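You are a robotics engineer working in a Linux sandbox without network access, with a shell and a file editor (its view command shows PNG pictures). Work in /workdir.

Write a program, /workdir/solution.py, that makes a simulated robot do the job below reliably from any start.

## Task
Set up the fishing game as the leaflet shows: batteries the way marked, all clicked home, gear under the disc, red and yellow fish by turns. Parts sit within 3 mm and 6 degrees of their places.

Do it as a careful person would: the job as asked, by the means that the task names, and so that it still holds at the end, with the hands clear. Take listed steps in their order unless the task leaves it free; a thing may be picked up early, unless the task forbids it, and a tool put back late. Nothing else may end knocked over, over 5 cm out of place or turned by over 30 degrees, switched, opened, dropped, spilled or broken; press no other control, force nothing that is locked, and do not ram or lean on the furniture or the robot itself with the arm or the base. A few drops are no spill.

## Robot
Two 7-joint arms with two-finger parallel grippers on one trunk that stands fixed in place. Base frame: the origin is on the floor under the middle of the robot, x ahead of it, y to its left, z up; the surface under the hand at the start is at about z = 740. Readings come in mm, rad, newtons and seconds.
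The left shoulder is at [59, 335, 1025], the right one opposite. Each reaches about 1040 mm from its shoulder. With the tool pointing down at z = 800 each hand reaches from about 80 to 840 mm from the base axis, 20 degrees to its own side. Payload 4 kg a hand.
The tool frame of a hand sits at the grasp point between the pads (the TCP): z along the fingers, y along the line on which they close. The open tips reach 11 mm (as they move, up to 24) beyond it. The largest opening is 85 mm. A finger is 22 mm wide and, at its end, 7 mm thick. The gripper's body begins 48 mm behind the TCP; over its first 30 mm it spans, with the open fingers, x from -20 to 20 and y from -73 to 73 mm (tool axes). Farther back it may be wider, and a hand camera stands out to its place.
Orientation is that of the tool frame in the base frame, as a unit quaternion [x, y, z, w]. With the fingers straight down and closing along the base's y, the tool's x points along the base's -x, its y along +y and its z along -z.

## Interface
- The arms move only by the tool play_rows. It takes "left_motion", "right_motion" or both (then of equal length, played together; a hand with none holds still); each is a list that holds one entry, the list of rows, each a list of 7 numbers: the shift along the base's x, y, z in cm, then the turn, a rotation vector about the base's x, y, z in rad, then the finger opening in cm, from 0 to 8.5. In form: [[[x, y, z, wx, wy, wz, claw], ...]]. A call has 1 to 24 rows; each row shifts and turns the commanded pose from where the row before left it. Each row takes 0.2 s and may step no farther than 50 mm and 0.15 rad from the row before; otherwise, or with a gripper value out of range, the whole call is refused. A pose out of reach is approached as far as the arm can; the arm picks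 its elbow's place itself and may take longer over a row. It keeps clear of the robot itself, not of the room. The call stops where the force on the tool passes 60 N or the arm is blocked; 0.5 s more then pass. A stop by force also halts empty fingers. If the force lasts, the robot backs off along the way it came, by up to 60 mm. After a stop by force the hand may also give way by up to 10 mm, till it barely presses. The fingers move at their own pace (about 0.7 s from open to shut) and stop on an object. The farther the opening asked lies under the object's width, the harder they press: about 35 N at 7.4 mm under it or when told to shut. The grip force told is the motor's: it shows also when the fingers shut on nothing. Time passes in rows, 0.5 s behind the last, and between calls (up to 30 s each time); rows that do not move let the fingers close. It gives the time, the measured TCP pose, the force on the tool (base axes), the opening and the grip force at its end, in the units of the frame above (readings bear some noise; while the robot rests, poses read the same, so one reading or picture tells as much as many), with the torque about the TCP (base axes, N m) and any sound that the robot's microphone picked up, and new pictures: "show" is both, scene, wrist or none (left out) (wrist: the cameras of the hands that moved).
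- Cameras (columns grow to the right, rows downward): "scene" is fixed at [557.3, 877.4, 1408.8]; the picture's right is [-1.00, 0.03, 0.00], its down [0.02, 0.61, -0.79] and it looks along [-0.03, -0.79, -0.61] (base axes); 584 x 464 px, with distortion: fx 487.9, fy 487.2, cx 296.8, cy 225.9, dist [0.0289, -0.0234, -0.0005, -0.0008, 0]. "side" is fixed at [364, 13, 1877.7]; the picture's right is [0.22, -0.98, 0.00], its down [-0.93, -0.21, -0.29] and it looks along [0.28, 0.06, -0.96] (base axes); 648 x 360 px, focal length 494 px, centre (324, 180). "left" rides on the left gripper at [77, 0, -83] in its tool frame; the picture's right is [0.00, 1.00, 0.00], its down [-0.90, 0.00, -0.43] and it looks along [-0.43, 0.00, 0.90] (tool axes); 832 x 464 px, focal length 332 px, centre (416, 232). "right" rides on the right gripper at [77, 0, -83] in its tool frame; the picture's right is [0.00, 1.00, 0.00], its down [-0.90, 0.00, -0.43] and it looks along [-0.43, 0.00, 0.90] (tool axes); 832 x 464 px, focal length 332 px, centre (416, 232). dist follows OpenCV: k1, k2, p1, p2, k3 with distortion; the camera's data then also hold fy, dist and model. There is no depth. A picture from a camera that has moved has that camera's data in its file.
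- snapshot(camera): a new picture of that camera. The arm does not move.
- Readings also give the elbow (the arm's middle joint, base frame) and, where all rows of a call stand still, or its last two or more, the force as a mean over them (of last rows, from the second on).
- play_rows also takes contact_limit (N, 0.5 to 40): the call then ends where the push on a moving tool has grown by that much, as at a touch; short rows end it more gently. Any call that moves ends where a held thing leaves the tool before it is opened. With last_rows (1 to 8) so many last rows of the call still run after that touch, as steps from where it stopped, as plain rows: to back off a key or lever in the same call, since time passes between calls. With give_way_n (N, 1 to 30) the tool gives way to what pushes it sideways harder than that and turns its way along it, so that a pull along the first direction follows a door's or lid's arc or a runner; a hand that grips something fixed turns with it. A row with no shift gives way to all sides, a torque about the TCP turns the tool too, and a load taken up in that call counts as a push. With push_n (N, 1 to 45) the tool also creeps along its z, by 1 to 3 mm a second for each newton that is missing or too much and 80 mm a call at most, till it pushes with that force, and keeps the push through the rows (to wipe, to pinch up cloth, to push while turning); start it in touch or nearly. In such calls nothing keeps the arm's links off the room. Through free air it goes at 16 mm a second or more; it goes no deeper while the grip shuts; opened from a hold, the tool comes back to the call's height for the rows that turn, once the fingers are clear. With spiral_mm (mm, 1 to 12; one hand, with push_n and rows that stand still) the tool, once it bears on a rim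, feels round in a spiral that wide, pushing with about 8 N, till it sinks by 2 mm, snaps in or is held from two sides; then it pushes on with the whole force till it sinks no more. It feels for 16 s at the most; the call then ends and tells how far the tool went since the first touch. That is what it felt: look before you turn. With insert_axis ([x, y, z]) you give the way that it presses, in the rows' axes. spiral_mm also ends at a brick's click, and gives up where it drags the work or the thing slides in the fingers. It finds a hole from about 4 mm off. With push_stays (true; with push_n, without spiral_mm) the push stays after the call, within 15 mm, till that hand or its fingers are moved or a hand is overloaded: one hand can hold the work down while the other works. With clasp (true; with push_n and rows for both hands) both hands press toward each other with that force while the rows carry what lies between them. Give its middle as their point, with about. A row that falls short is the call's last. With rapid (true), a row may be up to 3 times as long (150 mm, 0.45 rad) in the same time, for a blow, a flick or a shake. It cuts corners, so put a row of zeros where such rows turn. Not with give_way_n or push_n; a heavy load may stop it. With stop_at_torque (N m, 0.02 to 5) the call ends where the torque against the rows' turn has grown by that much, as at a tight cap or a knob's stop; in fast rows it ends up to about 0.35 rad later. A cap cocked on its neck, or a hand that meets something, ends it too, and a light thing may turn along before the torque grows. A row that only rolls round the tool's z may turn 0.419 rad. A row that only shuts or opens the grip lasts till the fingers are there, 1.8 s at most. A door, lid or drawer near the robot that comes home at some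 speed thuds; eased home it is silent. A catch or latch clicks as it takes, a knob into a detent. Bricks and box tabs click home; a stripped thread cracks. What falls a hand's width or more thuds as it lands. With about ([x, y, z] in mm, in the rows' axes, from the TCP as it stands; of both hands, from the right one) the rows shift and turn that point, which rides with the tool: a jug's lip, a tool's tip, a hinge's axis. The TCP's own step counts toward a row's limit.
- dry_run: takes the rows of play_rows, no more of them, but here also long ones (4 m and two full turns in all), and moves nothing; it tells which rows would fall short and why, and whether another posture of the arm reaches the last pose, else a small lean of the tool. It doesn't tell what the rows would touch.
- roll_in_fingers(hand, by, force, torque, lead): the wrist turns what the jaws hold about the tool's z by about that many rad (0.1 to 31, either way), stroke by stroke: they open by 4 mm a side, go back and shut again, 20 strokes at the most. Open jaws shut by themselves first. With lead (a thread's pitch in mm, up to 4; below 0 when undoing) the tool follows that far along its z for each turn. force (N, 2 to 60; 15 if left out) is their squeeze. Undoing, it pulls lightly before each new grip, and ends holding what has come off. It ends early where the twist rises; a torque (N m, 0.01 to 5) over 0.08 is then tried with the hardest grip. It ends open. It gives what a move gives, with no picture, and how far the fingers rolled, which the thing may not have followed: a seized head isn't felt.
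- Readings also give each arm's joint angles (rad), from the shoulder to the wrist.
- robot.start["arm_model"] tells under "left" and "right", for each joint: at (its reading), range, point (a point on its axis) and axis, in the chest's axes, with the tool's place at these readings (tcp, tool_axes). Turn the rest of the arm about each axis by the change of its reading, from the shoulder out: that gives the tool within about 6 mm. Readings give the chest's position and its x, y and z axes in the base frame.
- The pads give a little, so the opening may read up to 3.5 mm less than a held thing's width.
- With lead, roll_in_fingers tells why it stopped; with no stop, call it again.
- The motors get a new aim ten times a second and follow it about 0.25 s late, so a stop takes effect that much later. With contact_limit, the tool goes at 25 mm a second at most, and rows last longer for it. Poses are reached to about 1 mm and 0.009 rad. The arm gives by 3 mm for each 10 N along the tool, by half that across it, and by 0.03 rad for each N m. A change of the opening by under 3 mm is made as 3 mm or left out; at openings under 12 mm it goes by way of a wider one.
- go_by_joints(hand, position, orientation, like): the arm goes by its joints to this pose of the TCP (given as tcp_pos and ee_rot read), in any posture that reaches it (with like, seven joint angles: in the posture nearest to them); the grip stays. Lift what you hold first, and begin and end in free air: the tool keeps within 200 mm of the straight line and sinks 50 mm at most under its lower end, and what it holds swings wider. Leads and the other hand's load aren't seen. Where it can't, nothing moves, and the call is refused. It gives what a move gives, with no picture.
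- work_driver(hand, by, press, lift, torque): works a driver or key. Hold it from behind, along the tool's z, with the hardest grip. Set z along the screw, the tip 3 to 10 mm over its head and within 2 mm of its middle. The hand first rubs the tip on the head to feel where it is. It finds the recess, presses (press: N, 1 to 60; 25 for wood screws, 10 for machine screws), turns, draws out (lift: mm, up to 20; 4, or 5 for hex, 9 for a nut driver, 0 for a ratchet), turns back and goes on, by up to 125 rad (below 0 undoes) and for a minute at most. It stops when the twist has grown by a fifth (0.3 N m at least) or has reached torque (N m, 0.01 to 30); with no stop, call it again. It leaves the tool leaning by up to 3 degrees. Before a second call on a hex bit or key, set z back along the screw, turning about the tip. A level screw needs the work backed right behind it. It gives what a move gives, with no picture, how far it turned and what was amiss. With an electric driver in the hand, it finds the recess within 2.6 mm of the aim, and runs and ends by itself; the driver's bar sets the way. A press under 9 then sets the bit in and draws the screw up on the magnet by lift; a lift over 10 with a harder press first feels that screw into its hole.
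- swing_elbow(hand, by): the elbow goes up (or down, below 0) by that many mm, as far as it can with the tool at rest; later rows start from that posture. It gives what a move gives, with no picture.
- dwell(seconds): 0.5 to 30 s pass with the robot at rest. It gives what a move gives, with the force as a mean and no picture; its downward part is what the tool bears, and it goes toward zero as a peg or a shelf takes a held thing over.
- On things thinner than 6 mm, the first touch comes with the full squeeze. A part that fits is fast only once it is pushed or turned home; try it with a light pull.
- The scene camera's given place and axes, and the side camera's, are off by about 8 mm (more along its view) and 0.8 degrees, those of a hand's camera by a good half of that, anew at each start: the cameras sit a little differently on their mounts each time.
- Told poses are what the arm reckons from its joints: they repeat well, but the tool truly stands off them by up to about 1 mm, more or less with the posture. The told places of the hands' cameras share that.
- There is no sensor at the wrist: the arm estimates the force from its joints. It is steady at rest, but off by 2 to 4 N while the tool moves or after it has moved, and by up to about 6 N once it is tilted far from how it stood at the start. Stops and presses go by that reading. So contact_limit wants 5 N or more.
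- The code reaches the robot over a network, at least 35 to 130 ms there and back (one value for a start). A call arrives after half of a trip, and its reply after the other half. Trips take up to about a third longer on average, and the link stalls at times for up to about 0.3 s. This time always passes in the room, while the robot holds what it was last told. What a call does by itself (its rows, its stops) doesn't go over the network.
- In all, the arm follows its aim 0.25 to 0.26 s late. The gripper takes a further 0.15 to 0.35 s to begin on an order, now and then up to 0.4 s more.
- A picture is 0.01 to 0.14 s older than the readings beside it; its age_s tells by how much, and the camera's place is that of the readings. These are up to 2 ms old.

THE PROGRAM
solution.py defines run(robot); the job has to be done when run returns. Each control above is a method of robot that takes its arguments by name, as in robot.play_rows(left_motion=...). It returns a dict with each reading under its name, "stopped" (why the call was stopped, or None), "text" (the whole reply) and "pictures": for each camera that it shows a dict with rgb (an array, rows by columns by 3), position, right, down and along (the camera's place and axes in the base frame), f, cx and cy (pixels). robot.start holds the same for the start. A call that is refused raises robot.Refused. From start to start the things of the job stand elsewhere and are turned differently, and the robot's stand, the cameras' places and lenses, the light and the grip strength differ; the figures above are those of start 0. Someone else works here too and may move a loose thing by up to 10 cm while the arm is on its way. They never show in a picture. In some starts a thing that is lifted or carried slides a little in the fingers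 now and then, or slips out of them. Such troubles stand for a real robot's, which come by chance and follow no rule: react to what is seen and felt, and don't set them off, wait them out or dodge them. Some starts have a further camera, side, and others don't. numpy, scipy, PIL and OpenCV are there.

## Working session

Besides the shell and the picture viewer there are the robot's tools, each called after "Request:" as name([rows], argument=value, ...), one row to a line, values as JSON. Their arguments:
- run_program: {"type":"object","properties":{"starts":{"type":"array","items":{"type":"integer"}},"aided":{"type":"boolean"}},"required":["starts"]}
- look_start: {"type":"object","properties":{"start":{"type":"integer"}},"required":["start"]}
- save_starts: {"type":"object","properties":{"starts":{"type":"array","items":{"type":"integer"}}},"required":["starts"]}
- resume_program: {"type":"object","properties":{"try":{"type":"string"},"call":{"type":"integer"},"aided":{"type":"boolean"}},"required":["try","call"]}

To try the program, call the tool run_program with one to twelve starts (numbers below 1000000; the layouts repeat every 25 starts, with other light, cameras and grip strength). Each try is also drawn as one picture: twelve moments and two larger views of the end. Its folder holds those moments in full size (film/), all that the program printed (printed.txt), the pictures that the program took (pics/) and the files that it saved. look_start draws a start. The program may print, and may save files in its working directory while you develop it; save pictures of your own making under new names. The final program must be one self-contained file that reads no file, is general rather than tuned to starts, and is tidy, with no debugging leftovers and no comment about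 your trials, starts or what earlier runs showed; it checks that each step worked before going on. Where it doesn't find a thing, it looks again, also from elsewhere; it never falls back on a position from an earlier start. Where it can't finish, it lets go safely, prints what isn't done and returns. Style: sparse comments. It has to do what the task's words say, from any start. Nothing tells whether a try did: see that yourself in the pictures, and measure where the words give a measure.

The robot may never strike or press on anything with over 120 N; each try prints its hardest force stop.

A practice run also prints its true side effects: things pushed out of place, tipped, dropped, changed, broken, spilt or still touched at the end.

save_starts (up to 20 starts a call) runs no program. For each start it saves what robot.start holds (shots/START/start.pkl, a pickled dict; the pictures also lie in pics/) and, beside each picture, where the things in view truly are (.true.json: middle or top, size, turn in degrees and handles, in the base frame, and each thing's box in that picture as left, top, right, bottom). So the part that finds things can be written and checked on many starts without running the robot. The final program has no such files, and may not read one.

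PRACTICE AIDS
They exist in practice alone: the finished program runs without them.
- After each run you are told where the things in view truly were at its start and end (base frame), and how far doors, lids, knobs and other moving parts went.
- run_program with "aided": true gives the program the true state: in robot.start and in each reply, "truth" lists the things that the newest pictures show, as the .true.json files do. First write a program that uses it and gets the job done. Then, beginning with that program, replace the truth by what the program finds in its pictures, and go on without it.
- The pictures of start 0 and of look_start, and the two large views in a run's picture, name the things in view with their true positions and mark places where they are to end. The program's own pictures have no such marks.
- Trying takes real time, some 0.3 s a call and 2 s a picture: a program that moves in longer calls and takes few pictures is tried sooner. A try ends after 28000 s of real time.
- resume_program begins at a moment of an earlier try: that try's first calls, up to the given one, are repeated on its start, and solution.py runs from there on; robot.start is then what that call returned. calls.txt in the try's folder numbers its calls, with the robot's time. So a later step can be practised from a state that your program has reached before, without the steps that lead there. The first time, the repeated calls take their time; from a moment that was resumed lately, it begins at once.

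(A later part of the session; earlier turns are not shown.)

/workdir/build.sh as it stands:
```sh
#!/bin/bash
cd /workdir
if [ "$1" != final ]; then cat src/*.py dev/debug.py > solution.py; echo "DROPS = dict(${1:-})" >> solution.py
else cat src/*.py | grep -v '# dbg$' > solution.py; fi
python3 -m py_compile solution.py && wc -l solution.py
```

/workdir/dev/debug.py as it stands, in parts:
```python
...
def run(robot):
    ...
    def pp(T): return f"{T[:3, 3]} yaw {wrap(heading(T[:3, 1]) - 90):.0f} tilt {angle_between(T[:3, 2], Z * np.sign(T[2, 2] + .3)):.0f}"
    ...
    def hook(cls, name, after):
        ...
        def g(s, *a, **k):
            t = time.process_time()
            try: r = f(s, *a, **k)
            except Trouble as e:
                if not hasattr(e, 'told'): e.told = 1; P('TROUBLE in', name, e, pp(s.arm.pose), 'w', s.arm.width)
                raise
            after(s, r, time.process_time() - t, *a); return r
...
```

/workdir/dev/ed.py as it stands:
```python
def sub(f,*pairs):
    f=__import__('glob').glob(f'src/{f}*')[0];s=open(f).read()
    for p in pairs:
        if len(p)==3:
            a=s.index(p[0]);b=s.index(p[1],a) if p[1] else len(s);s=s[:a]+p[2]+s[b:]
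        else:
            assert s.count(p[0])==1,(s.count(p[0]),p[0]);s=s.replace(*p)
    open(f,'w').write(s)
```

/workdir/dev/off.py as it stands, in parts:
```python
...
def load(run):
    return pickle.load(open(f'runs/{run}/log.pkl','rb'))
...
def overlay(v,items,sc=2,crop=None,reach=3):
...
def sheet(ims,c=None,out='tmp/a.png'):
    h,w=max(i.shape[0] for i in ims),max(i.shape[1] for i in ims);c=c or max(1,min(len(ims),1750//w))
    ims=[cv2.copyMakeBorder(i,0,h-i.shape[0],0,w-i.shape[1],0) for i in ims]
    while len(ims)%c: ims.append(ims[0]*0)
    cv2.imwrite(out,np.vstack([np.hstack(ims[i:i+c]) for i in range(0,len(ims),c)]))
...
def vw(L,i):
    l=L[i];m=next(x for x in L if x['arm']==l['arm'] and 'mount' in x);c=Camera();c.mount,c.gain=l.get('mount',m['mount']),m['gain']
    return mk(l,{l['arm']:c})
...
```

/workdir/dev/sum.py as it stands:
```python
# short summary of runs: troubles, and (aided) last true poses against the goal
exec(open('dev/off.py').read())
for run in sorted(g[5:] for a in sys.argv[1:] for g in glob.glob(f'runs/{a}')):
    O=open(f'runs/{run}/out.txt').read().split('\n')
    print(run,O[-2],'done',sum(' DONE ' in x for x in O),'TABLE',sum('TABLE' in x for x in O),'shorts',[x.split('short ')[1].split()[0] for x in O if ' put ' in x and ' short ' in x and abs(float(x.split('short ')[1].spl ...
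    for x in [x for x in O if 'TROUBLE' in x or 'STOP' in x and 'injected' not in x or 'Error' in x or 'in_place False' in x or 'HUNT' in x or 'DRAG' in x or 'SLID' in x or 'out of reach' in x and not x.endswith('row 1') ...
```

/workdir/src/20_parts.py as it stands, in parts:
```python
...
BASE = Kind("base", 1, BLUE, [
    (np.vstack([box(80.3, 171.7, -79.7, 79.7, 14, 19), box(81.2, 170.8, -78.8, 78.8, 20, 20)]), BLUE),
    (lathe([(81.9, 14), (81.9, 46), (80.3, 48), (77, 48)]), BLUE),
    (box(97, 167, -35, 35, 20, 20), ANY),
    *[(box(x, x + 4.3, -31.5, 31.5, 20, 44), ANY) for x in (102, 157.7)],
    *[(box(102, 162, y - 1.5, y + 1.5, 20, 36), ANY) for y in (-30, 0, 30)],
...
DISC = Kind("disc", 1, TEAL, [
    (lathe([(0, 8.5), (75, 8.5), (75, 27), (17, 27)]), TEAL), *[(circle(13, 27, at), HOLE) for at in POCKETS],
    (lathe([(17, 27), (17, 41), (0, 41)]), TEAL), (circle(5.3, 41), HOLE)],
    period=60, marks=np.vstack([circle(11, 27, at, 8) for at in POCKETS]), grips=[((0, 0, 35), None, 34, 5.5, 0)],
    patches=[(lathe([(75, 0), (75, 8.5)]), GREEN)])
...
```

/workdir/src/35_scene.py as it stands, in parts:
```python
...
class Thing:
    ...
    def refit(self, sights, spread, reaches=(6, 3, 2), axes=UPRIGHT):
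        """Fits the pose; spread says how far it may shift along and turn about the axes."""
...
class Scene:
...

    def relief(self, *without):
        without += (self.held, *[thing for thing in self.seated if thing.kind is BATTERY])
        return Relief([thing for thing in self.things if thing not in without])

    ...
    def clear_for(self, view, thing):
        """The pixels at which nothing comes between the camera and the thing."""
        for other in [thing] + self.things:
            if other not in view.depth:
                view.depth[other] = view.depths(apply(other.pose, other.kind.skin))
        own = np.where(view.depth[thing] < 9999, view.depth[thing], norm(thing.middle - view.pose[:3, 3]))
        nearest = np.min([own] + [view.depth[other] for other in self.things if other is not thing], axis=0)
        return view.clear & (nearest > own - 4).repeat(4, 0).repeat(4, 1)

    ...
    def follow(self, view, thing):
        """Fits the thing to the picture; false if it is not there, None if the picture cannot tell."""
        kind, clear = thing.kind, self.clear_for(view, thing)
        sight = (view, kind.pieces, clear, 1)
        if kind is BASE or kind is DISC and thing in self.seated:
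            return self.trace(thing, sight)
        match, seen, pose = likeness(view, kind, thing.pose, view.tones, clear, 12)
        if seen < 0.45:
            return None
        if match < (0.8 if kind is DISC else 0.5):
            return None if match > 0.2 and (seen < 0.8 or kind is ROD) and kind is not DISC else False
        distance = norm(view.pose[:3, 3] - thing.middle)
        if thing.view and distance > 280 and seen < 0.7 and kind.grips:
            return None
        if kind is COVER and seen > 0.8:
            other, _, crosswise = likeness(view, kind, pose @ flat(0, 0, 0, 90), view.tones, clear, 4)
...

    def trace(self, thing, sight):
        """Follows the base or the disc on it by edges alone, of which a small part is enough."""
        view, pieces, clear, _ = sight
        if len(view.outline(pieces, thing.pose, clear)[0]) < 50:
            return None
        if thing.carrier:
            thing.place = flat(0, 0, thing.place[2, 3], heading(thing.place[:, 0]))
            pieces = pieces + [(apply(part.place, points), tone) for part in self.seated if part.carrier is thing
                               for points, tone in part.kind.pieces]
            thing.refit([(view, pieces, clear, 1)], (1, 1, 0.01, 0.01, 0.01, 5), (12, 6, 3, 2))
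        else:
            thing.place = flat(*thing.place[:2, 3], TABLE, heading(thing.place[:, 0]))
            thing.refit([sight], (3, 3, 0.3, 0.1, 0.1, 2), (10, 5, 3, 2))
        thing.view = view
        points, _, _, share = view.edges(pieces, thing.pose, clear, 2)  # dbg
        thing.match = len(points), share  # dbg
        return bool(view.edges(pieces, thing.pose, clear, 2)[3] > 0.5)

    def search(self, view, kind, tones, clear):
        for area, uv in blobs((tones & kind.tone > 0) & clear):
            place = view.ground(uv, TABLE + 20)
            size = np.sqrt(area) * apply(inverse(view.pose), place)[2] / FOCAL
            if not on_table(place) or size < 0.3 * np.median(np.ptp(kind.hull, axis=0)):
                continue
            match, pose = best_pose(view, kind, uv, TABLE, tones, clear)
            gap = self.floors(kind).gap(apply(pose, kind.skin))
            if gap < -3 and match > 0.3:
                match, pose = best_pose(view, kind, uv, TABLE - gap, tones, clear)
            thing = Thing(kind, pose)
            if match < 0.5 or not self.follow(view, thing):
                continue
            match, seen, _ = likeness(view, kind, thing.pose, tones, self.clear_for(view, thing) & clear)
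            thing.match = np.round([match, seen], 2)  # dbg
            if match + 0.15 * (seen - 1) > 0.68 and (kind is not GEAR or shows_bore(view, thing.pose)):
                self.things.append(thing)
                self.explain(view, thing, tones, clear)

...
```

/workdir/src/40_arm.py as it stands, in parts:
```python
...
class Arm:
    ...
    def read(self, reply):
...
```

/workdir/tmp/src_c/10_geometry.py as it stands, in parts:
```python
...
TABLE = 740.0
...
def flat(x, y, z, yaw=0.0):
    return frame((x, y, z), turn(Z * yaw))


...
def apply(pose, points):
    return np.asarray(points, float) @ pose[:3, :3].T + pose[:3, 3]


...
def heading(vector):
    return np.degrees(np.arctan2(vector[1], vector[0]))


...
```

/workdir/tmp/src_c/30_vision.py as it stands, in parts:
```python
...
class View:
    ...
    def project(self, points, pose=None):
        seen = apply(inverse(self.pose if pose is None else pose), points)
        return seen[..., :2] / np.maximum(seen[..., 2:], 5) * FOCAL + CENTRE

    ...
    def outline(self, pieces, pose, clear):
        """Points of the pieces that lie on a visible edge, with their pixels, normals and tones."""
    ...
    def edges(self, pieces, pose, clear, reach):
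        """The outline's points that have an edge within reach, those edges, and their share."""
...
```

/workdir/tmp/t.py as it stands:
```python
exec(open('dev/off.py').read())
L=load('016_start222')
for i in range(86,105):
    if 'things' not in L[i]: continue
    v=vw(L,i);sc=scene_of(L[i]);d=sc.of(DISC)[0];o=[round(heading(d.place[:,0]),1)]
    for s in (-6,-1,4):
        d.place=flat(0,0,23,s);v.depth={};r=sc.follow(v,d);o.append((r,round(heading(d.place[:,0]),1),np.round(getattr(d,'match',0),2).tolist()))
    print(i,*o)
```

```bash
cd /workdir && cat > tmp/e.py <<'EOF'
exec(open('dev/ed.py').read())
sub('35',
 ("""        nearest = np.min([own] + [view.depth[other] for other in self.things if other is not thing], axis=0)
""","""        others = [other for other in self.things if other not in [thing] + self.riders(thing)]
        nearest = np.min([own] + [view.depth[other] for other in others], axis=0)
"""),
 ("""    def relief(self, *without):
""","""    def riders(self, thing):
        \"\"\"The fish in the disc, which are followed as part of it.\"\"\"
        return [part for part in self.seated if part.carrier is thing and thing.kind is DISC]

    def relief(self, *without):
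"""),
 ("    def trace(self","    def search(self",'''    def trace(self, view, thing, clear):
        """Follows the base or the disc on it by edges alone, of which a small part is enough."""
        pieces = thing.kind.pieces + [(apply(part.place, points), tone)
                                      for part in self.riders(thing) for points, tone in part.kind.pieces]
        if len(view.outline(pieces, thing.pose, clear)[0]) < 50:
            return None
        before, sights = thing.place, [(view, pieces, clear, 1)]
        if thing.carrier:
            thing.place = flat(0, 0, thing.place[2, 3], heading(thing.place[:, 0]))
            thing.refit(sights, (1, 1, 0.01, 0.01, 0.01, 5), (12, 6, 3, 2))
        else:
            thing.place = flat(*thing.place[:2, 3], TABLE, heading(thing.place[:, 0]))
            thing.refit(sights, (3, 3, 0.3, 0.1, 0.1, 2), (10, 5, 3, 2))
        thing.view = view
        share = view.edges(pieces, thing.pose, clear, 2)[3]
        thing.match = len(view.edges(pieces, thing.pose, clear, 2)[0]), share  # dbg
        if share < 0.4:
            thing.place = before
        return bool(share > 0.5)

'''),
 ("""        sight = (view, kind.pieces, clear, 1)
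        if kind is BASE or kind is DISC and thing in self.seated:
            return self.trace(thing, sight)
""","""        if kind is BASE or kind is DISC and thing in self.seated:
            return self.trace(view, thing, clear)
        sight = (view, kind.pieces, clear, 1)
"""))
s=open('dev/debug.py').read()
s=s.replace("pp(s.arm.pose), 'w', s.arm.width)","pp(S['job'].arm.pose), 'w', S['job'].arm.width)")
open('dev/debug.py','w').write(s)
EOF
python tmp/e.py; python tmp/t.py | sed 's/np.float64//g'
```

```text
86 0.6 (False, (-6.0), [548.0, 0.3]) (True, (0.1), [1000.0, 0.75]) (True, (0.2), [1023.0, 0.75])
87 0.3 (False, (-6.0), [470.0, 0.21]) (True, (0.1), [1033.0, 0.65]) (False, (4.0), [689.0, 0.38])
88 0.0 (False, (-6.0), [664.0, 0.32]) (True, (-0.2), [1145.0, 0.73]) (True, (0.5), [1098.0, 0.67])
89 0.0 (True, (0.8), [48.0, 0.58]) (True, (-0.8), [63.0, 0.56]) (True, (0.2), [59.0, 0.57])
91 0.0 (None, (-6.0), 0) (None, (-1.0), 0) (None, (4.0), 0)
92 -0.4 (True, (-0.6), [422.0, 0.82]) (True, (-0.4), [416.0, 0.81]) (True, (-0.4), [410.0, 0.8])
93 -6.1 (True, (-0.5), [392.0, 0.74]) (True, (-0.4), [393.0, 0.73]) (True, (-0.3), [396.0, 0.76])
94 -5.0 (True, (-0.7), [405.0, 0.77]) (True, (-0.6), [407.0, 0.77]) (True, (-0.5), [404.0, 0.77])
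95 -7.9 (True, (-0.3), [571.0, 0.68]) (True, (-0.2), [568.0, 0.68]) (True, (-0.2), [573.0, 0.68])
97 -15.3 (True, (-0.4), [391.0, 0.6]) (True, (-0.3), [380.0, 0.59]) (True, (-0.2), [383.0, 0.6])
98 -13.1 (True, (-0.5), [620.0, 0.72]) (True, (-0.4), [621.0, 0.71]) (True, (-0.4), [627.0, 0.71])
99 -12.2 (True, (-0.5), [677.0, 0.67]) (True, (-0.4), [676.0, 0.68]) (True, (-0.4), [677.0, 0.68])
100 -8.5 (True, (-0.4), [635.0, 0.67]) (True, (-0.4), [640.0, 0.68]) (True, (-0.3), [638.0, 0.68])
101 -6.9 (True, (-0.4), [891.0, 0.86]) (True, (-0.3), [889.0, 0.86]) (True, (-0.3), [893.0, 0.86])
102 -2.3 (True, (-0.3), [861.0, 0.85]) (True, (-0.2), [863.0, 0.85]) (True, (-0.2), [861.0, 0.85])
103 -7.8 (True, (-0.3), [532.0, 0.79]) (True, (-0.3), [533.0, 0.79]) (True, (-0.2), [529.0, 0.78])
104 -6.1 (True, (-0.3), [834.0, 0.82]) (True, (-0.3), [831.0, 0.82]) (True, (-0.2), [830.0, 0.82])
```

```bash
cd /workdir && ./build.sh "{'*':0.5,'rod':1}"
```

```text
1894 solution.py
```

Request:
run_program(starts=[302,305,309], aided=true)

```text
start 302: the program ran to its end; ended at 1858 s after 534 calls; force stops 0; side effects: none; picture: runs/017_start302/film.png
truly, at the start (base frame, mm): fishing game base middle [528.0, -94.0, 776.0], turned -90.0 degrees; drive gear middle [699.0, -411.0, 745.0], turned 161.0 degrees; pond disc middle [574.0, 152.0, 760.0], turned 88.0 degrees; red toy fish middle [782.0, -180.0, 760.0], turned -39.0 degrees; yellow toy fish middle [829.0, 141.0, 760.0], turned -78.0 degrees; red toy fish middle [722.0, 60.0, 760.0], turned -51.0 degrees; yellow toy fish middle [483.0, 266.0, 760.0], turned 7.0 degrees; red toy fish middle [575.0, 350.0, 760.0], turned -119.0 degrees; yellow toy fish middle [747.0, 140.0, 760.0], turned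 -58.0 degrees; toy fishing rod middle [682.0, -274.0, 820.0], turned -89.0 degrees; toy fishing rod middle [684.0, -330.0, 820.0], turned -89.0 degrees; round battery middle [629.0, -461.0, 753.0], turned 162.0 degrees; round battery middle [692.0, -199.0, 753.0], turned 60.0 degrees; battery cover middle [342.0, -304.0, 758.0], turned -89.0 degrees; hub cap middle [484.0, -320.0, 749.0], turned -177.0 degrees; parts holder middle [631.0, -303.0, 760.0], turned -89.0 degrees
truly, at the end (base frame, mm): fishing game base middle [512.0, -153.0, 776.0], turned -88.0 degrees; drive gear middle [513.0, -170.0, 765.0], turned 1.0 degrees; pond disc middle [510.0, -112.0, 783.0], turned 57.0 degrees; red toy fish middle [557.0, -116.0, 800.0], turned -88.0 degrees; yellow toy fish middle [829.0, 141.0, 760.0], turned -78.0 degrees; red toy fish middle [527.0, 10.0, 760.0], turned 33.0 degrees; yellow toy fish middle [483.0, 266.0, 760.0], turned 7.0 degrees; red toy fish middle [480.0, -158.0, 795.0], turned -139.0 degrees; yellow toy fish middle [747.0, 140.0, 760.0], turned -58.0 degrees; toy fishing rod middle [680.0, -294.0, 820.0], turned -78.0 degrees; toy fishing rod middle [690.0, -350.0, 820.0], turned -80.0 degrees; round battery middle [231.0, -243.0, 764.0], turned 0.0 degrees; round battery middle [531.0, -243.0, 773.0], turned -87.0 degrees; battery cover middle [516.0, -243.0, 786.0], turned -88.0 degrees; hub cap middle [510.0, -112.0, 815.0], turned -67.0 degrees; parts holder middle [634.0, -331.0, 760.0], turned -80.0 degrees
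Trying again: the battery has slipped out of the fingers.
Trying again: the cover has slipped out of the fingers.
Trying again: the disc has slipped out of the fingers.
Trying again: the hub cap has slipped out of the fingers.
Trying again: the red fish has slipped out of the fingers.
Trying again: the red fish has slipped out of the fingers.
Trying again: the red fish does not go in.
Stopped: no base is to be seen. Not fitted: battery, red fish, yellow fish, yellow fish, yellow fish, rod, rod.

start 305: the program ran to its end; ended at 1221 s after 435 calls; force stops 0; side effects: none; picture: runs/017_start305/film.png
truly, at the start (base frame, mm): fishing game base middle [622.0, -79.0, 776.0], turned -87.0 degrees; drive gear middle [455.0, -88.0, 745.0], turned 43.0 degrees; pond disc middle [499.0, 209.0, 760.0], turned -71.0 degrees; red toy fish middle [765.0, 113.0, 760.0], turned -147.0 degrees; yellow toy fish middle [714.0, 163.0, 760.0], turned -83.0 degrees; red toy fish middle [673.0, 216.0, 760.0], turned -82.0 degrees; yellow toy fish middle [516.0, 400.0, 760.0], turned -16.0 degrees; red toy fish middle [608.0, 363.0, 760.0], turned -99.0 degrees; yellow toy fish middle [765.0, 310.0, 760.0], turned 174.0 degrees; toy fishing rod middle [671.0, -267.0, 820.0], turned -90.0 degrees; toy fishing rod middle [672.0, -323.0, 820.0], turned -90.0 degrees; round battery middle [460.0, -27.0, 753.0], turned -95.0 degrees; round battery middle [784.0, -320.0, 753.0], turned 26.0 degrees; battery cover middle [553.0, -410.0, 758.0], turned 123.0 degrees; hub cap middle [749.0, -486.0, 749.0], turned 6.0 degrees; fishing game leaflet middle [912.0, 6.0, 873.0], turned -90.0 degrees
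truly, at the end (base frame, mm): fishing game base middle [622.0, -79.0, 776.0], turned -87.0 degrees; drive gear middle [623.0, -94.0, 765.0], turned 3.0 degrees; pond disc middle [620.0, -37.0, 783.0], turned 34.0 degrees; red toy fish middle [573.0, -13.0, 795.0], turned -81.0 degrees; yellow toy fish middle [669.0, -60.0, 795.0], turned -87.0 degrees; red toy fish middle [665.0, -6.0, 795.0], turned -76.0 degrees; yellow toy fish middle [617.0, 18.0, 795.0], turned -85.0 degrees; red toy fish middle [624.0, -90.0, 795.0], turned -84.0 degrees; yellow toy fish middle [575.0, -66.0, 795.0], turned -86.0 degrees; toy fishing rod middle [689.0, -179.0, 830.0], turned -94.0 degrees; toy fishing rod middle [566.0, -187.0, 830.0], turned 52.0 degrees; round battery middle [642.0, -168.0, 773.0], turned -87.0 degrees; round battery middle [646.0, -250.0, 760.0], turned -124.0 degrees; battery cover middle [627.0, -169.0, 786.0], turned 93.0 degrees; hub cap middle [620.0, -37.0, 814.0], turned -21.0 degrees; parts holder middle [620.0, -302.0, 760.0], turned -95.0 degrees
Trying again: the battery has slipped out of the fingers.
Trying again: no hand can get at the battery.
Trying again: no hand can get at the battery.
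Trying again: no hand can get at the battery.
Trying again: no hand can get at the battery.
Trying again: no hand can get at the battery.
Trying again: no hand can get at the battery.
Trying again: no hand can get at the battery.
Trying again: the cover has slipped out of the fingers.
Trying again: the disc has slipped out of the fingers.
Trying again: the fingers met something above the disc.
Trying again: the hub cap has slipped out of the fingers.
Trying again: the red fish has slipped out of the fingers.
Trying again: the yellow fish has slipped out of the fingers.
Trying again: the rod has slipped out of the fingers.
Trying again: the rod does not go in.
Trying again: no hand can take the rod.
Trying again: the rod has slipped out of the fingers.
Stopped: gave up. Not fitted: battery.

start 309: the program ran to its end; ended at 1876 s after 649 calls; force stops 0; side effects: none; picture: runs/017_start309/film.png
truly, at the start (base frame, mm): fishing game base middle [526.0, -37.0, 776.0], turned -13.0 degrees; drive gear middle [744.0, -288.0, 745.0], turned -142.0 degrees; pond disc middle [545.0, 222.0, 760.0], turned -19.0 degrees; red toy fish middle [819.0, 133.0, 760.0], turned 35.0 degrees; yellow toy fish middle [680.0, 211.0, 760.0], turned -60.0 degrees; red toy fish middle [739.0, 221.0, 760.0], turned 76.0 degrees; yellow toy fish middle [679.0, 341.0, 760.0], turned 35.0 degrees; red toy fish middle [535.0, 511.0, 760.0], turned -165.0 degrees; yellow toy fish middle [797.0, 493.0, 760.0], turned -164.0 degrees; toy fishing rod middle [654.0, -238.0, 820.0], turned -99.0 degrees; toy fishing rod middle [645.0, -293.0, 820.0], turned -99.0 degrees; round battery middle [401.0, -221.0, 753.0], turned 121.0 degrees; round battery middle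 [748.0, -177.0, 753.0], turned 33.0 degrees; battery cover middle [540.0, -381.0, 758.0], turned -10.0 degrees; hub cap middle [812.0, -14.0, 749.0], turned 173.0 degrees; parts holder middle [599.0, -257.0, 760.0], turned -99.0 degrees
truly, at the end (base frame, mm): fishing game base middle [526.0, -37.0, 776.0], turned -13.0 degrees; drive gear middle [542.0, -41.0, 765.0], turned 77.0 degrees; pond disc middle [485.0, -28.0, 783.0], turned -14.0 degrees; red toy fish middle [471.0, 24.0, 795.0], turned -13.0 degrees; yellow toy fish middle [523.0, 12.0, 795.0], turned -15.0 degrees; red toy fish middle [537.0, -41.0, 795.0], turned -10.0 degrees; yellow toy fish middle [434.0, -14.0, 795.0], turned -15.0 degrees; red toy fish middle [544.0, 122.0, 752.0], turned 0.0 degrees; yellow toy fish middle [501.0, -79.0, 795.0], turned -6.0 degrees; toy fishing rod middle [642.0, -2.0, 830.0], turned 2.0 degrees; toy fishing rod middle [612.0, -121.0, 830.0], turned -149.0 degrees; round battery middle [617.0, -43.0, 773.0], turned -14.0 degrees; round battery middle [611.0, -72.0, 773.0], turned -13.0 degrees; battery cover middle [381.0, 176.0, 758.0], turned 75.0 degrees; hub cap middle [485.0, -28.0, 814.0], turned 148.0 degrees; parts holder middle [599.0, -257.0, 760.0], turned -99.0 degrees
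Trying again: the battery has slipped out of the fingers.
Trying again: the cover has slipped out of the fingers.
Trying again: the cover cannot be lined up as it is held.
Trying again: the cover cannot be lined up as it is held.
Trying again: the fingers did not close on the cover.
Trying again: the gear does not go in.
Trying again: the hub cap has slipped out of the fingers.
Trying again: the red fish has slipped out of the fingers.
Trying again: the red fish has slipped out of the fingers.
The red fish does not sit in its place.
Trying again: the yellow fish has slipped out of the fingers.
Trying again: the yellow fish has slipped out of the fingers.
Trying again: the rod has slipped out of the fingers.
The rod does not sit in its place.
Trying again: the rod has slipped out of the fingers.
The rod does not sit in its place.
CRASH py", line 1846, in g
    try: r = f(s, *a, **k)
             ~^^^^^^^^^^^^
  File "solution.py", line 1641, in in_place
    part, expected, doubted = seat.part, seat.part.place, False
                                         ^^^^^^^^^^^^^^^
AttributeError: 'NoneType' object has no attribute 'place'
```

```bash
cd /workdir; N=50 python dev/sum.py '017*' | grep -v "has slipped out"
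```

```text
017_start302 1858s p297 c534 END done 7 TABLE 9 shorts ['2.3'] lined 21 press 3
     104s p17 c31   HUNT battery [ 617. -424.  920.] (0s)
     266s p45 c76 TROUBLE GAVE UP no battery is to be seen
     315s p52 c92   HUNT cover [ 412. -259.  826.] (0s) [0.9 1. ] askew False [ 347.  -302.4  739.9] yaw 93 tilt 0 TRUE d[ 1.  -1.4 -0.1] yaw -87.0 tilt 0
     449s p75 c145   HUNT disc [550.  51. 851.] (0s) [0.9 1. ] askew False [563.2 113.6 740.3] yaw -31 tilt 0 TRUE d[ 0.2 -0.4 -1.2] yaw 89.0 tilt 3
     531s p88 c174   HUNT hub cap [523. -78. 839.] (9s) 0.82 askew False [ 509.  -148.8  787.8] yaw 70 tilt 68 TRUE d[-0.  -0.4  2.1] yaw -177.0 tilt 68
     605s p99 c200    held SLID [0.  0.  2.5] 0.0 [ 528.1 -106.5  837. ] yaw -90 tilt 0 TRUE d[-0.8  0.5 -0. ] yaw -93.0 tilt 0
     609s p100 c202    held SLID [0.  0.  2.5] 0.0 [ 527.7 -105.9  804. ] yaw -90 tilt 0 TRUE d[-0.3  0.1 -0. ] yaw -93.0 tilt 0
     662s p108 c221   HUNT red fish [673.  33. 829.] (8s) 0.95 askew False [816.7  76.7 751.3] yaw 17 tilt 88 TRUE d[-0.9 -0.3  0. ] yaw -79.0 tilt 90
     832s p134 c278   HUNT red fish [537.  80. 853.] (0s) [0.9 1. ] askew False [586.1 114.3 751.3] yaw -8 tilt 88 TRUE d[-0.1 -0.3  0. ] yaw -97.0 tilt 90
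     947s p152 c321 TROUBLE in put the red fish does not go in [541.7  97.7 786.6] yaw -100 tilt 57 w 24.0
     985s p159 c340 TROUBLE in put the red fish does not go in [508.6 -17.  795.2] yaw -120 tilt 58 w 24.0
     1016s p163 c348   HUNT red fish [518.  -0. 786.] (8s) 0.94 askew False [ 574.4 -113.9  791.7] yaw 21 tilt 64 TRUE d[-0.4  0.3  0.6] yaw -88.0 tilt 63
     1165s p182 c380 TROUBLE GAVE UP no base is to be seen
     1276s p201 c404 TROUBLE GAVE UP no base is to be seen
     1390s p220 c429 TROUBLE GAVE UP no base is to be seen
     1500s p239 c454 TROUBLE GAVE UP no base is to be seen
     1611s p258 c478 TROUBLE GAVE UP no base is to be seen
     1723s p277 c503 TROUBLE GAVE UP no base is to be seen
017_start305 1221s p198 c435 END done 14 TABLE 4 shorts ['6.0'] lined 23 press 3
     152s p24 c50   HUNT battery [ 653. -206.  922.] (8s) 0.79 askew False [ 647.1 -249.8  759.7] yaw 56 tilt 72 TRUE d[ 1.1  0.2 -0.3] yaw -124.0 tilt 79
     169s p25 c51 TROUBLE in dragging no hand can get at the battery [ 648.3 -248.4  923.7] yaw -172 tilt 0 w 69.9
     174s p26 c53 TROUBLE in dragging no hand can get at the battery [ 648.3 -248.3  923.7] yaw -172 tilt 0 w 69.9
     182s p27 c55 TROUBLE in dragging no hand can get at the battery [ 648.2 -248.4  924.6] yaw -172 tilt 0 w 69.9
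     190s p28 c57 TROUBLE in dragging no hand can get at the battery [ 648.2 -248.4  924.6] yaw -172 tilt 0 w 69.9
     198s p29 c59 TROUBLE in dragging no hand can get at the battery [ 648.2 -248.4  924.6] yaw -172 tilt 0 w 69.9
     206s p30 c61 TROUBLE in dragging no hand can get at the battery [ 648.2 -248.4  924.6] yaw -172 tilt 0 w 69.9
     215s p31 c63 TROUBLE in dragging no hand can get at the battery [ 648.2 -248.4  924.6] yaw -172 tilt 0 w 69.9
     215s p31 c63 TROUBLE GAVE UP the battery could not be fitted
     271s p39 c80   HUNT cover [ 561. -383.  926.] (0s) [0.9 1. ] askew False [ 512.7 -437.1  739.9] yaw 113 tilt 0 TRUE d[ 0.7 -0.1 -0.1] yaw 113.0 tilt 0
     391s p59 c128   HUNT disc [583.  37. 852.] (0s) [0.9 0.9] askew False [552.9 101.6 740. ] yaw -14 tilt 0 TRUE d[  0.9   0.6 -14.5] yaw -76.0 tilt 19
     399s p61 c131 TROUBLE in take the fingers met something above the disc [552.2 100.3 811. ] yaw -164 tilt 0 w 46.7
     420s p65 c137   HUNT disc [552. 107. 761.] (0s) [0.9 0.9] askew False [552.5 106.6 740.1] yaw -16 tilt 0 TRUE d[ 0.5  0.6 -2.4] yaw -76.0 tilt 3
     511s p79 c170   HUNT hub cap [ 672. -222.  917.] (0s) [0.8 1. ] askew False [ 784.4 -355.3  739.9] yaw 1 tilt 0 TRUE d[-0.6 -1.3 -0.1] yaw -15.0 tilt 0
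     762s p123 c273   HUNT yellow fish [668. 123. 852.] (0s) [0.9 1. ] askew False [600.8 113.5 751.3] yaw -145 tilt 88 TRUE d[1.1 0.1 0. ] yaw 127.0 tilt 90
     888s p145 c322   HUNT rod [ 680. -255.  978.] (12s)
     932s p151 c334    held SLID [ 2.6 -0.  -0.4] 3.0 [ 694.9 -177.4  804.1] yaw -87 tilt 2 TRUE d[ 2.2 -0.9 15. ] yaw -101.0 tilt 1
     939s p152 c337    held SLID [ 5.1 -0.  -0.9] 6.0 [ 696.3 -177.3  803.9] yaw -87 tilt 3 TRUE d[ 3.  -0.8 15.8] yaw -100.0 tilt 1
     944s p153 c338    held SLID [ 5.1 -0.  -0.9] 6.0 [ 690.  -178.9  907.5] yaw 3 tilt 0 TRUE d[ 0.1  3.3 15.5] yaw -10.0 tilt 4
     948s p154 c340    held SLID [ 6.  -0.  -1.1] 7.0 [ 691.1 -177.2  805.4] yaw 3 tilt 1 TRUE d[ 0.7  3.8 15.4] yaw -10.0 tilt 4
     954s p155 c343    held SLID [-1.   0.  -5.4] 0.0 [ 697.2 -192.4  809.7] yaw 3 tilt 7 TRUE d[ 3.1 -2.5  9.2] yaw -9.0 tilt 5
     960s p156 c344    held SLID [ 0.   0.  -2.5] 0.0 [ 703.4 -177.2  906.1] yaw -87 tilt 4 TRUE d[-1.5 -3.6  5.9] yaw -99.0 tilt 6
     964s p157 c346    held SLID [-0.3  0.  -6. ] 0.0 [ 691.8 -180.5  807.6] yaw -87 tilt 0 TRUE d[-1.4 -4.1  9.6] yaw -100.0 tilt 2
     969s p158 c349    held SLID [-0.3  0.  -6. ] 0.0 [ 689.8 -181.   803.7] yaw -87 tilt 0 TRUE d[-1.1 -3.   8.7] yaw -100.0 tilt 0
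     977s p159 c352    held SLID [-0.3  0.  -6. ] 0.0 [ 690.3 -177.9  803.7] yaw -87 tilt 0 TRUE d[ 0.4 -1.9  9.7] yaw -99.0 tilt 2
     985s p160 c355    held SLID [-0.3  0.  -6. ] 0.0 [ 690.  -181.7  803.7] yaw -87 tilt 0 TRUE d[ 0.2 -2.4  8.7] yaw -99.0 tilt 1
     985s p160 c355 TROUBLE in put the rod does not go in [ 687.9 -181.9  935.7] yaw -157 tilt 3 w 5.3
     991s p161 c356    held SLID [-0.3  0.  -6. ] 0.0 [408.4 -14.9 757.6] yaw -90 tilt 0 TRUE d[ 0.5 -2.2  8.6] yaw -101.0 tilt 1
     996s p162 c359    held SLID [-0.3  0.  -6. ] 0.0 [409.6 -15.7 753.8] yaw -90 tilt 0 TRUE d[ 1.6 -1.5  8.8] yaw -101.0 tilt 3
     1001s p163 c362    held SLID [-4.7  0.  -5.6] -5.0 [399.2 -18.3 754.2] yaw -90 tilt 5 TRUE d[-0.9 -2.3  9. ] yaw -101.0 tilt 5
     1006s p164 c365    held SLID [-8.7  0.   0.3] -10.0 [399.5 -19.  748. ] yaw -90 tilt 6 TRUE d[-4.1 -3.6  1.7] yaw -101.0 tilt 2
     1046s p172 c379 TROUBLE in approach no hand can take the rod [409.2 -14.9 935. ] yaw 120 tilt 1 w 18.4
     1169s p191 c417   HUNT rod [375. -27. 813.] (0s) [0.9 0.6] askew False [412.5   1.3 748.2] yaw 167 tilt 90 TRUE d[-0.5 -2.4  0.2] yaw 76.0 tilt 90
017_start309 1876s p279 c649 END done 12 TABLE 29 shorts ['2.0', '2.4', '1.9', '3.2', '1.7'] lined 37 press 3
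     143s p24 c49   HUNT battery [ 659. -110.  886.] (0s) [0.8 1. ] askew False [ 680.9 -162.   752.8] yaw -120 tilt 90 TRUE d[ 0.9  0.  -0.2] yaw -120.0 tilt 147
     242s p40 c87   HUNT cover [ 582. -192.  926.] (22s) 0.98 askew True [ 557.  -273.2  771.7] yaw 173 tilt 3 TRUE d[  0.3   0.6 -15.3] yaw -7.0 tilt 3
     375s p53 c121    held SLID [-4.3 -0.   4.1] 6.0 [380.3 181.5 753.5] yaw 75 tilt 6 TRUE d[0.8 4.3 9.4] yaw 75.0 tilt 180
     375s p53 c121 TROUBLE in line_up the cover cannot be lined up as it is held [376.8 168.7 770.6] yaw 75 tilt 41 w 69.9
     381s p54 c122    held SLID [-0.6 -0.   1.1] 8.0 [720.9  99.2 846.4] yaw 90 tilt 92 TRUE d[0.  9.2 0.8] yaw 88.0 tilt 96
     385s p55 c124    held SLID [-0.6 -0.   1.1] 8.0 [720.  100.3 787.3] yaw 90 tilt 90 TRUE d[-0.   9.3  1.2] yaw 89.0 tilt 98
     469s p68 c153    held SLID [-1.9  0.   1.6] 0.0 [381.1 180.1 795.8] yaw 75 tilt 0 TRUE d[ 0.1 -0.7 13.8] yaw 75.0 tilt 180
     472s p69 c155    held SLID [-1.9  0.   1.6] 0.0 [380.1 177.6 753.9] yaw 75 tilt 0 TRUE d[ 0.2 -0.4 13.9] yaw 75.0 tilt 179
     477s p70 c158    held SLID [-4.9  0.   4.8] 10.0 [380.4 178.1 754. ] yaw 75 tilt 10 TRUE d[0.3 3.3 7.7] yaw 75.0 tilt 179
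     477s p70 c158 TROUBLE in line_up the cover cannot be lined up as it is held [377.2 166.  772. ] yaw 75 tilt 40 w 69.9
     483s p71 c159    held SLID [-3.4  0.   3.7] 11.0 [704.5 100.7 842.9] yaw 90 tilt 91 TRUE d[-0.5  7.7 -0.5] yaw 90.0 tilt 100
     487s p72 c161    held SLID [-3.4  0.   3.7] 11.0 [704.5 100.  787.2] yaw 90 tilt 90 TRUE d[-0.4  8.   0.2] yaw 88.0 tilt 101
     515s p76 c173 TROUBLE in take the fingers did not close on the cover [708.7  70.5 799.7] yaw 179 tilt 13 w 27.3
     536s p80 c179   HUNT cover [709.  75. 771.] (23s) 0.93 askew True [705.4  73.7 772.4] yaw 90 tilt 1 TRUE d[ 0.4 -0.  -3.6] yaw 89.0 tilt 180
     663s p92 c213 TROUBLE GAVE UP the cover could not be fitted
     732s p104 c244 TROUBLE in put the gear does not go in [541.4 -44.1 812.3] yaw 167 tilt 1 w 26.5
     871s p128 c301   HUNT hub cap [785. -14. 840.] (0s) [0.9 1. ] askew False [804.9   8.6 739.9] yaw -2 tilt 0 TRUE d[-0.1  0.6 -0.1] yaw 125.0 tilt 0
     962s p144 c336   HUNT red fish [536. 244. 810.] (0s) [0.9 1. ] askew False [525.3 296.5 751.3] yaw -150 tilt 88 TRUE d[-1.4 -0.5  0. ] yaw 123.0 tilt 90
     1114s p171 c399  in_place False red fish (4, True, 13.3)
     1132s p174 c403   HUNT red fish [448. -67. 795.] (7s) 0.79 askew False [460.3 -52.7 830. ] yaw -70 tilt 4 TRUE d[-1.1  0.7  0. ] yaw -27.0 tilt 0
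     1196s p179 c412    held SLID [1.2 0.  1.6] 0.0 [542.8 137.8 840.2] yaw -93 tilt 88 TRUE d[-0.2  0.8  2.9] yaw 0.0 tilt 89
     1202s p180 c415    held SLID [1.3 0.  1.6] 0.0 [542.4 138.4 765.3] yaw -94 tilt 88 TRUE d[-0.6  1.4  2.1] yaw 0.0 tilt 89
     1365s p199 c471 TROUBLE GAVE UP the red fish could not be fitted
     1414s p206 c487   HUNT yellow fish [583. 138. 826.] (0s) [0.9 1. ] askew False [607.7 216.6 751.3] yaw -51 tilt 88 TRUE d[ 0.1 -0.1  0. ] yaw 41.0 tilt 90
     1464s p215 c508    STOP stopped in row 13 (left hand): the held thing left the tool; the commanded pose is now the measured one
     1486s p219 c514   HUNT yellow fish [676. 324. 806.] (0s) [0.9 1. ] askew False [716.3 391.  751.3] yaw 67 tilt 88 TRUE d[0.2 0.3 0. ] yaw 159.0 tilt 90
     1513s p223 c522    held SLID [ 1.3  0.  -0.8] 0.0 [616.6 104.1 809.5] yaw -150 tilt 0 TRUE d[0.5 1.1 3.5] yaw -43.0 tilt 1
     1519s p224 c525    held SLID [0.2 0.  0.4] 0.0 [616.1 104.2 752. ] yaw -150 tilt 0 TRUE d[0.1 1.2 2. ] yaw -43.0 tilt 1
     1613s p241 c566    held SLID [0.  0.  1.5] 0.0 [500.8 -79.5 838.7] yaw -15 tilt 0 TRUE d[-0.2  0.5 -0.3] yaw -7.0 tilt 0
     1617s p242 c568    held SLID [0.  0.  1.5] 0.0 [500.1 -79.5 803.1] yaw -15 tilt 0 TRUE d[ 0.2  0.5 -0.9] yaw -7.0 tilt 0
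     1623s p243 c571    held SLID [0.  0.  1.5] 0.0 [501.5 -78.8 773.7] yaw -13 tilt 0 TRUE d[ 0.5  1.1 -0.3] yaw -6.0 tilt 0
     1679s p251 c589  in_place False rod (4, False, 0.0)
     1697s p254 c593   HUNT rod [642.   1. 830.] (0s)
     1791s p268 c626  in_place False rod (4, False, 0.0)
     1810s p271 c630   HUNT rod [ 613. -123.  830.] (14s) 0.91 askew False [ 791.7 -236.6  745.9] yaw 94 tilt 84 TRUE d[-0.1 -0.3  3.7] yaw -175.0 tilt 86
     AttributeError: 'NoneType' object has no attribute 'place'
```

```bash
cd /workdir && grep -B3 -h "left the tool" runs/01[0-7]*/out.txt | grep -v "scene\|TEXT" | cut -c1-200; grep -l "left the tool" runs/0*/out.txt; for r in runs/01[0-6]*; do echo -n "${r#runs/}:$(grep -c ' took ' $r/out.txt) "; done
```

```text
336s p52 c128   plan red fish 0.1 (0.1s) left w 24 [576.8 524.7 782. ] yaw 83 tilt 0 -> seat [632.8  30.1 817. ] yaw 75 tilt 0 | thing [576.8 524.7 740. ] yaw 98 tilt 0 TRUE d[ 0.8 -0.3 -0. ] yaw 96.0
343s p54 c132    held 0.78 [-0.1 -0.   0.1 -0.  -0.1 -0. ] [576.3 524.8 739.9] yaw 98 tilt 0 TRUE d[ 0.3 -0.2 -0.1] yaw 96.0 tilt 0
345s p54 c133  took w 24.1 pre 0.93
348s p55 c134    STOP stopped in row 12 (left hand): the held thing left the tool; the commanded pose is now the measured one
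--
563s p95 c226    held 0.9 [-0.   0.1 -0.   0.2  0.1 -0.1] [ 676.6 -256.6  749.9] yaw -101 tilt 0 TRUE d[ 1.8 -1.9 -0.1] yaw -112.0 tilt 0
565s p95 c227  took w 5.1 pre 0.96
569s p95 c228    STOP stopped in row 15 (right hand): the held thing left the tool; the commanded pose is now the measured one
--
526s p87 c205   plan rod 0.1 (0.2s) right w 5.4 [ 666.9 -199.   888.3] yaw -92 tilt 0 -> seat [465.  -70.7 898.3] yaw 174 tilt 0 | thing [ 666.8 -199.   749.9] yaw -92 tilt 0 TRUE d[ 2.8  0.  -0.1] ya
533s p89 c209    held 0.83 [-0.5  0.1  0.   0.3 -0.  -0. ] [ 666.8 -199.5  749.9] yaw -76 tilt 0 TRUE d[ 2.3 -0.5 -0.1] yaw -85.0 tilt 0
535s p89 c210  took w 5.3 pre 0.88
540s p90 c211    STOP stopped in row 24 (right hand): the held thing left the tool; the commanded pose is now the measured one
--
1476s p181 c448    held [ 848.5 -388.6  751. ] yaw -68 tilt 90 TRUE d[-33.5  76.4   4.2] yaw -158.0 tilt 90
1478s p181 c449  took w 10.8
1482s p182 c450    STOP stopped in row 12 (right hand): the held thing left the tool; the commanded pose is now the measured one
--
1451s p213 c502   plan yellow fish 1.2 (0.2s) left w 24 [795.  494.6 783.4] yaw -24 tilt 20 -> seat [434.7 -17.7 818.1] yaw 121 tilt 20 | thing [797.7 493.3 740. ] yaw -159 tilt 0 TRUE d[0.7 0.3 0. ] 
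1459s p215 c506    held [797.7 493.5 739.9] yaw -164 tilt 0 TRUE d[ 0.6  0.4 -0.1] yaw -164.0 tilt 0
1460s p215 c507  took w 24.4
1464s p215 c508    STOP stopped in row 13 (left hand): the held thing left the tool; the commanded pose is now the measured one
runs/013_start107/out.txt
runs/014_start222/out.txt
runs/015_start200/out.txt
runs/017_start309/out.txt
010_start11:10 010_start2:12 010_start4:10 010_start5:10 010_start6:9 010_start9:6 011_start107:10 011_start112:15 011_start114:13 011_start115:13 011_start116:13 011_start118:15 012_start107:0 012_start112:0 012_start114:0 012_start119:0 012_start121:0 012_start124:0 013_start107:15 014_start200:3 014_start201:14 014_start203:14 014_start210:14 014_start212:14 014_start213:14 014_start214:14 014_start222:14 015_start200:19 016_start107:14 016_start222:14 
```

```bash
cd /workdir && grep -n "" runs/017_start302/out.txt | sed -n '/HUNT red fish \[537/,/GAVE UP no base/p' | grep -v "   held" | cut -c1-260 | head -50
```

```text
158:832s p134 c278   HUNT red fish [537.  80. 853.] (0s) [0.9 1. ] askew False [586.1 114.3 751.3] yaw -8 tilt 88 TRUE d[-0.1 -0.3  0. ] yaw -97.0 tilt 90
159:832s p134 c278   plan red fish 33.9 (10.5s) left w 24 [609.9 111.2 770.2] yaw 173 tilt 0 -> TABLE [561.4 118.5 770.3] yaw -180 tilt 0 | thing [586.1 114.3 751.3] yaw -8 tilt 88 TRUE d[-0.1 -0.3  0. ] yaw -97.0 tilt 90
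160:848s p135 c279   plan red fish 33.5 (8.9s) left w 24 [609.6 112.3 770.2] yaw 174 tilt 0 -> TABLE [561.4 118.5 770.3] yaw -180 tilt 0 | thing [585.8 114.9 751.3] yaw -7 tilt 88 TRUE d[-0.4  0.7  0. ] yaw -97.0 tilt 90
161:860s p136 c281   plan red fish 33.5 (9.6s) left w 24 [609.4 111.9 770.2] yaw 173 tilt 0 -> TABLE [561.4 118.5 770.3] yaw -180 tilt 0 | thing [585.6 114.7 751.3] yaw -7 tilt 88 TRUE d[-0.5  0.4  0. ] yaw -97.0 tilt 90
163:879s p138 c286  took w 24.0
166:885s p140 c289   lined 0.0 [59.0, 0.69] [527.2 -52.2 740.2] yaw -90 tilt 0 TRUE d[-1.1 -0.2  0.7] yaw -90.0 tilt 0
167:894s p141 c294  put red fish short 0.2 TRUE d[-0.8 -0.4  0.1] yaw -89.0 tilt 90
168:894s p141 c294   plan red fish 6.1 (1.8s) left w 24 [567.7 118.9 771.2] yaw -179 tilt 30 -> TABLE [552.  134.7 770.2] yaw 60 tilt 58 | thing [538.2 118.1 751.4] yaw 1 tilt 88 TRUE d[-0.8 -0.4  0.1] yaw -89.0 tilt 90
169:900s p142 c295   plan red fish 5.8 (1.8s) left w 24 [567.4 118.8 771.2] yaw -179 tilt 30 -> TABLE [552.  134.7 770.2] yaw 60 tilt 58 | thing [537.9 118.4 751.4] yaw 1 tilt 88 TRUE d[-1.1 -0.3  0.1] yaw -89.0 tilt 90
170:904s p143 c297   plan red fish 5.8 (1.9s) left w 24 [567.6 118.8 771.2] yaw -179 tilt 30 -> TABLE [552.  134.7 770.2] yaw 60 tilt 58 | thing [538.1 118.3 751.4] yaw 1 tilt 88 TRUE d[-1.  -0.4  0.1] yaw -89.0 tilt 90
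172:914s p145 c301    scene -red fish[573. -26. 795.] -base[527. -95. 777.] -battery[ 541. -184.  773.] -cover[ 526. -185.  786.] -gear[ 527. -111.  766.] -disc[526. -53. 784.] -hub cap[527. -53. 813.] -red fish[ 527. -107.  795.]
173:916s p145 c302  took w 24.0
175:920s p146 c303   lined 0.0 [25.0, 0.33] [526.8 -52.5 740.1] yaw -90 tilt 0 TRUE d[-1.4 -0.5  0.6] yaw -90.0 tilt 0
176:922s p146 c304    TEXT heard: pop
178:925s p147 c306   lined 0.0 [25.0, 0.33] [526.8 -52.5 740.1] yaw -90 tilt 0 TRUE d[-1.4 -0.5  0.6] yaw -90.0 tilt 0
180:929s p148 c309   lined 0.0 [25.0, 0.33] [526.8 -52.5 740.1] yaw -90 tilt 0 TRUE d[-1.4 -0.5  0.6] yaw -90.0 tilt 0
182:934s p149 c312   lined 0.0 [25.0, 0.33] [526.8 -52.5 740.1] yaw -90 tilt 0 TRUE d[-1.4 -0.5  0.6] yaw -90.0 tilt 0
184:938s p150 c315   lined 0.0 [25.0, 0.33] [526.8 -52.5 740.1] yaw -90 tilt 0 TRUE d[-1.4 -0.5  0.6] yaw -90.0 tilt 0
186:942s p151 c318   lined 0.0 [25.0, 0.33] [526.8 -52.5 740.1] yaw -90 tilt 0 TRUE d[-1.4 -0.5  0.6] yaw -90.0 tilt 0
188:947s p152 c321 TROUBLE in put the red fish does not go in [541.7  97.7 786.6] yaw -100 tilt 57 w 24.0
190:951s p153 c322   lined 0.0 [25.0, 0.33] [526.8 -52.5 740.1] yaw -90 tilt 0 TRUE d[14.6 58.5  0.6] yaw -88.0 tilt 0
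192:957s p154 c325   lined 0.0 [25.0, 0.33] [526.8 -52.5 740.1] yaw -90 tilt 0 TRUE d[14.6 58.5  0.6] yaw -88.0 tilt 0
194:962s p155 c328   lined 0.0 [25.0, 0.33] [526.8 -52.5 740.1] yaw -90 tilt 0 TRUE d[14.6 58.5  0.6] yaw -88.0 tilt 0
196:968s p156 c331   lined 0.0 [25.0, 0.33] [526.8 -52.5 740.1] yaw -90 tilt 0 TRUE d[14.6 58.5  0.6] yaw -88.0 tilt 0
198:974s p157 c334   lined 0.0 [25.0, 0.33] [526.8 -52.5 740.1] yaw -90 tilt 0 TRUE d[14.6 58.5  0.6] yaw -88.0 tilt 0
200:980s p158 c337   lined 0.0 [25.0, 0.33] [526.8 -52.5 740.1] yaw -90 tilt 0 TRUE d[14.6 58.5  0.6] yaw -88.0 tilt 0
202:985s p159 c340 TROUBLE in put the red fish does not go in [508.6 -17.  795.2] yaw -120 tilt 58 w 24.0
203:1016s p163 c348   HUNT red fish [518.  -0. 786.] (8s) 0.94 askew False [ 574.4 -113.9  791.7] yaw 21 tilt 64 TRUE d[-0.4  0.3  0.6] yaw -88.0 tilt 63
204:1165s p182 c380 TROUBLE GAVE UP no base is to be seen
```

```bash
cd /workdir && cat > tmp/t.py <<'EOF'
exec(open('dev/off.py').read())
L=load('017_start302');ims=[]
for i in range(14,46):
    v=vw(L,i);T=[t for t in L[i]['truth'] if t['name']=='round battery' and t['centre'][0]<500]
    if T:
        uv=v.project(np.array(T[0]['centre']));print(i,T[0]['centre'],T[0]['tilt'],uv.round(),v.tool[:3,3].round())
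        ims.append(overlay(v,[],3,(*uv,100,100)))
sheet(ims[:10],5)
EOF
python tmp/t.py; sed -n 1,25p runs/017_start302/out.txt | grep -v held | cut -c1-200 | tail -14
```

```text
63s p10 c15   plan battery 0.2 (0.1s) right w 25.6 [ 629.2 -462.2  772.7] yaw 161 tilt 0 -> seat [ 541.2 -181.8  802. ] yaw -90 tilt 0 | thing [ 629.2 -462.2  752.7] yaw 161 tilt 90 TRUE d[ 0.2 -1.2 -
67s p11 c17   plan battery 0.1 (0.1s) right w 25.6 [ 629.2 -462.   772.7] yaw 161 tilt 0 -> seat [ 540.9 -181.8  802.1] yaw -90 tilt 0 | thing [ 629.2 -462.   752.7] yaw 161 tilt 90 TRUE d[ 0.2 -1.  -
76s p13 c22  took w 25.7
76s p13 c22 INJECT battery
81s p13 c24 TROUBLE in line_up the battery has slipped out of the fingers [ 617.2 -424.1  940.6] yaw 176 tilt 0 w 16.7
96s p16 c29    swing_elbow [-18.  41. -15.  70.  11.  69. 103.]
104s p17 c31   HUNT battery [ 617. -424.  920.] (0s)
104s p17 c31   plan battery 1.2 (0.1s) right w 25.6 [ 693.7 -198.7  773.8] yaw -120 tilt 10 -> seat [ 542.  -183.5  803.1] yaw 90 tilt 10 | thing [ 692.8 -200.3  752.8] yaw 60 tilt 90 TRUE d[ 0.8 -1.3
113s p18 c33   plan battery 0.7 (0.1s) right w 25.6 [ 693.7 -198.4  773.8] yaw -120 tilt 10 -> seat [ 542.1 -185.2  803. ] yaw 90 tilt 10 | thing [ 692.8 -200.   752.7] yaw 60 tilt 90 TRUE d[ 0.8 -1. 
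117s p19 c35   plan battery 0.7 (0.1s) right w 25.6 [ 693.2 -199.   773.7] yaw -120 tilt 10 -> seat [ 541.4 -185.5  802.8] yaw 90 tilt 10 | thing [ 692.3 -200.5  752.7] yaw 60 tilt 90 TRUE d[ 0.3 -1.5
125s p21 c39    scene -base[ 512. -165.  777.]
127s p21 c40  took w 25.7
131s p22 c41    scene +base[527. -94. 776.]t0
136s p23 c42    scene -red fish[722.  60. 760.]Traceback (most recent call last):
  File "/workdir/tmp/t.py", line 8, in <module>
    sheet(ims[:10],5)
    ~~~~~^^^^^^^^^^^^
  File "<string>", line 29, in sheet
ValueError: max() iterable argument is empty
```

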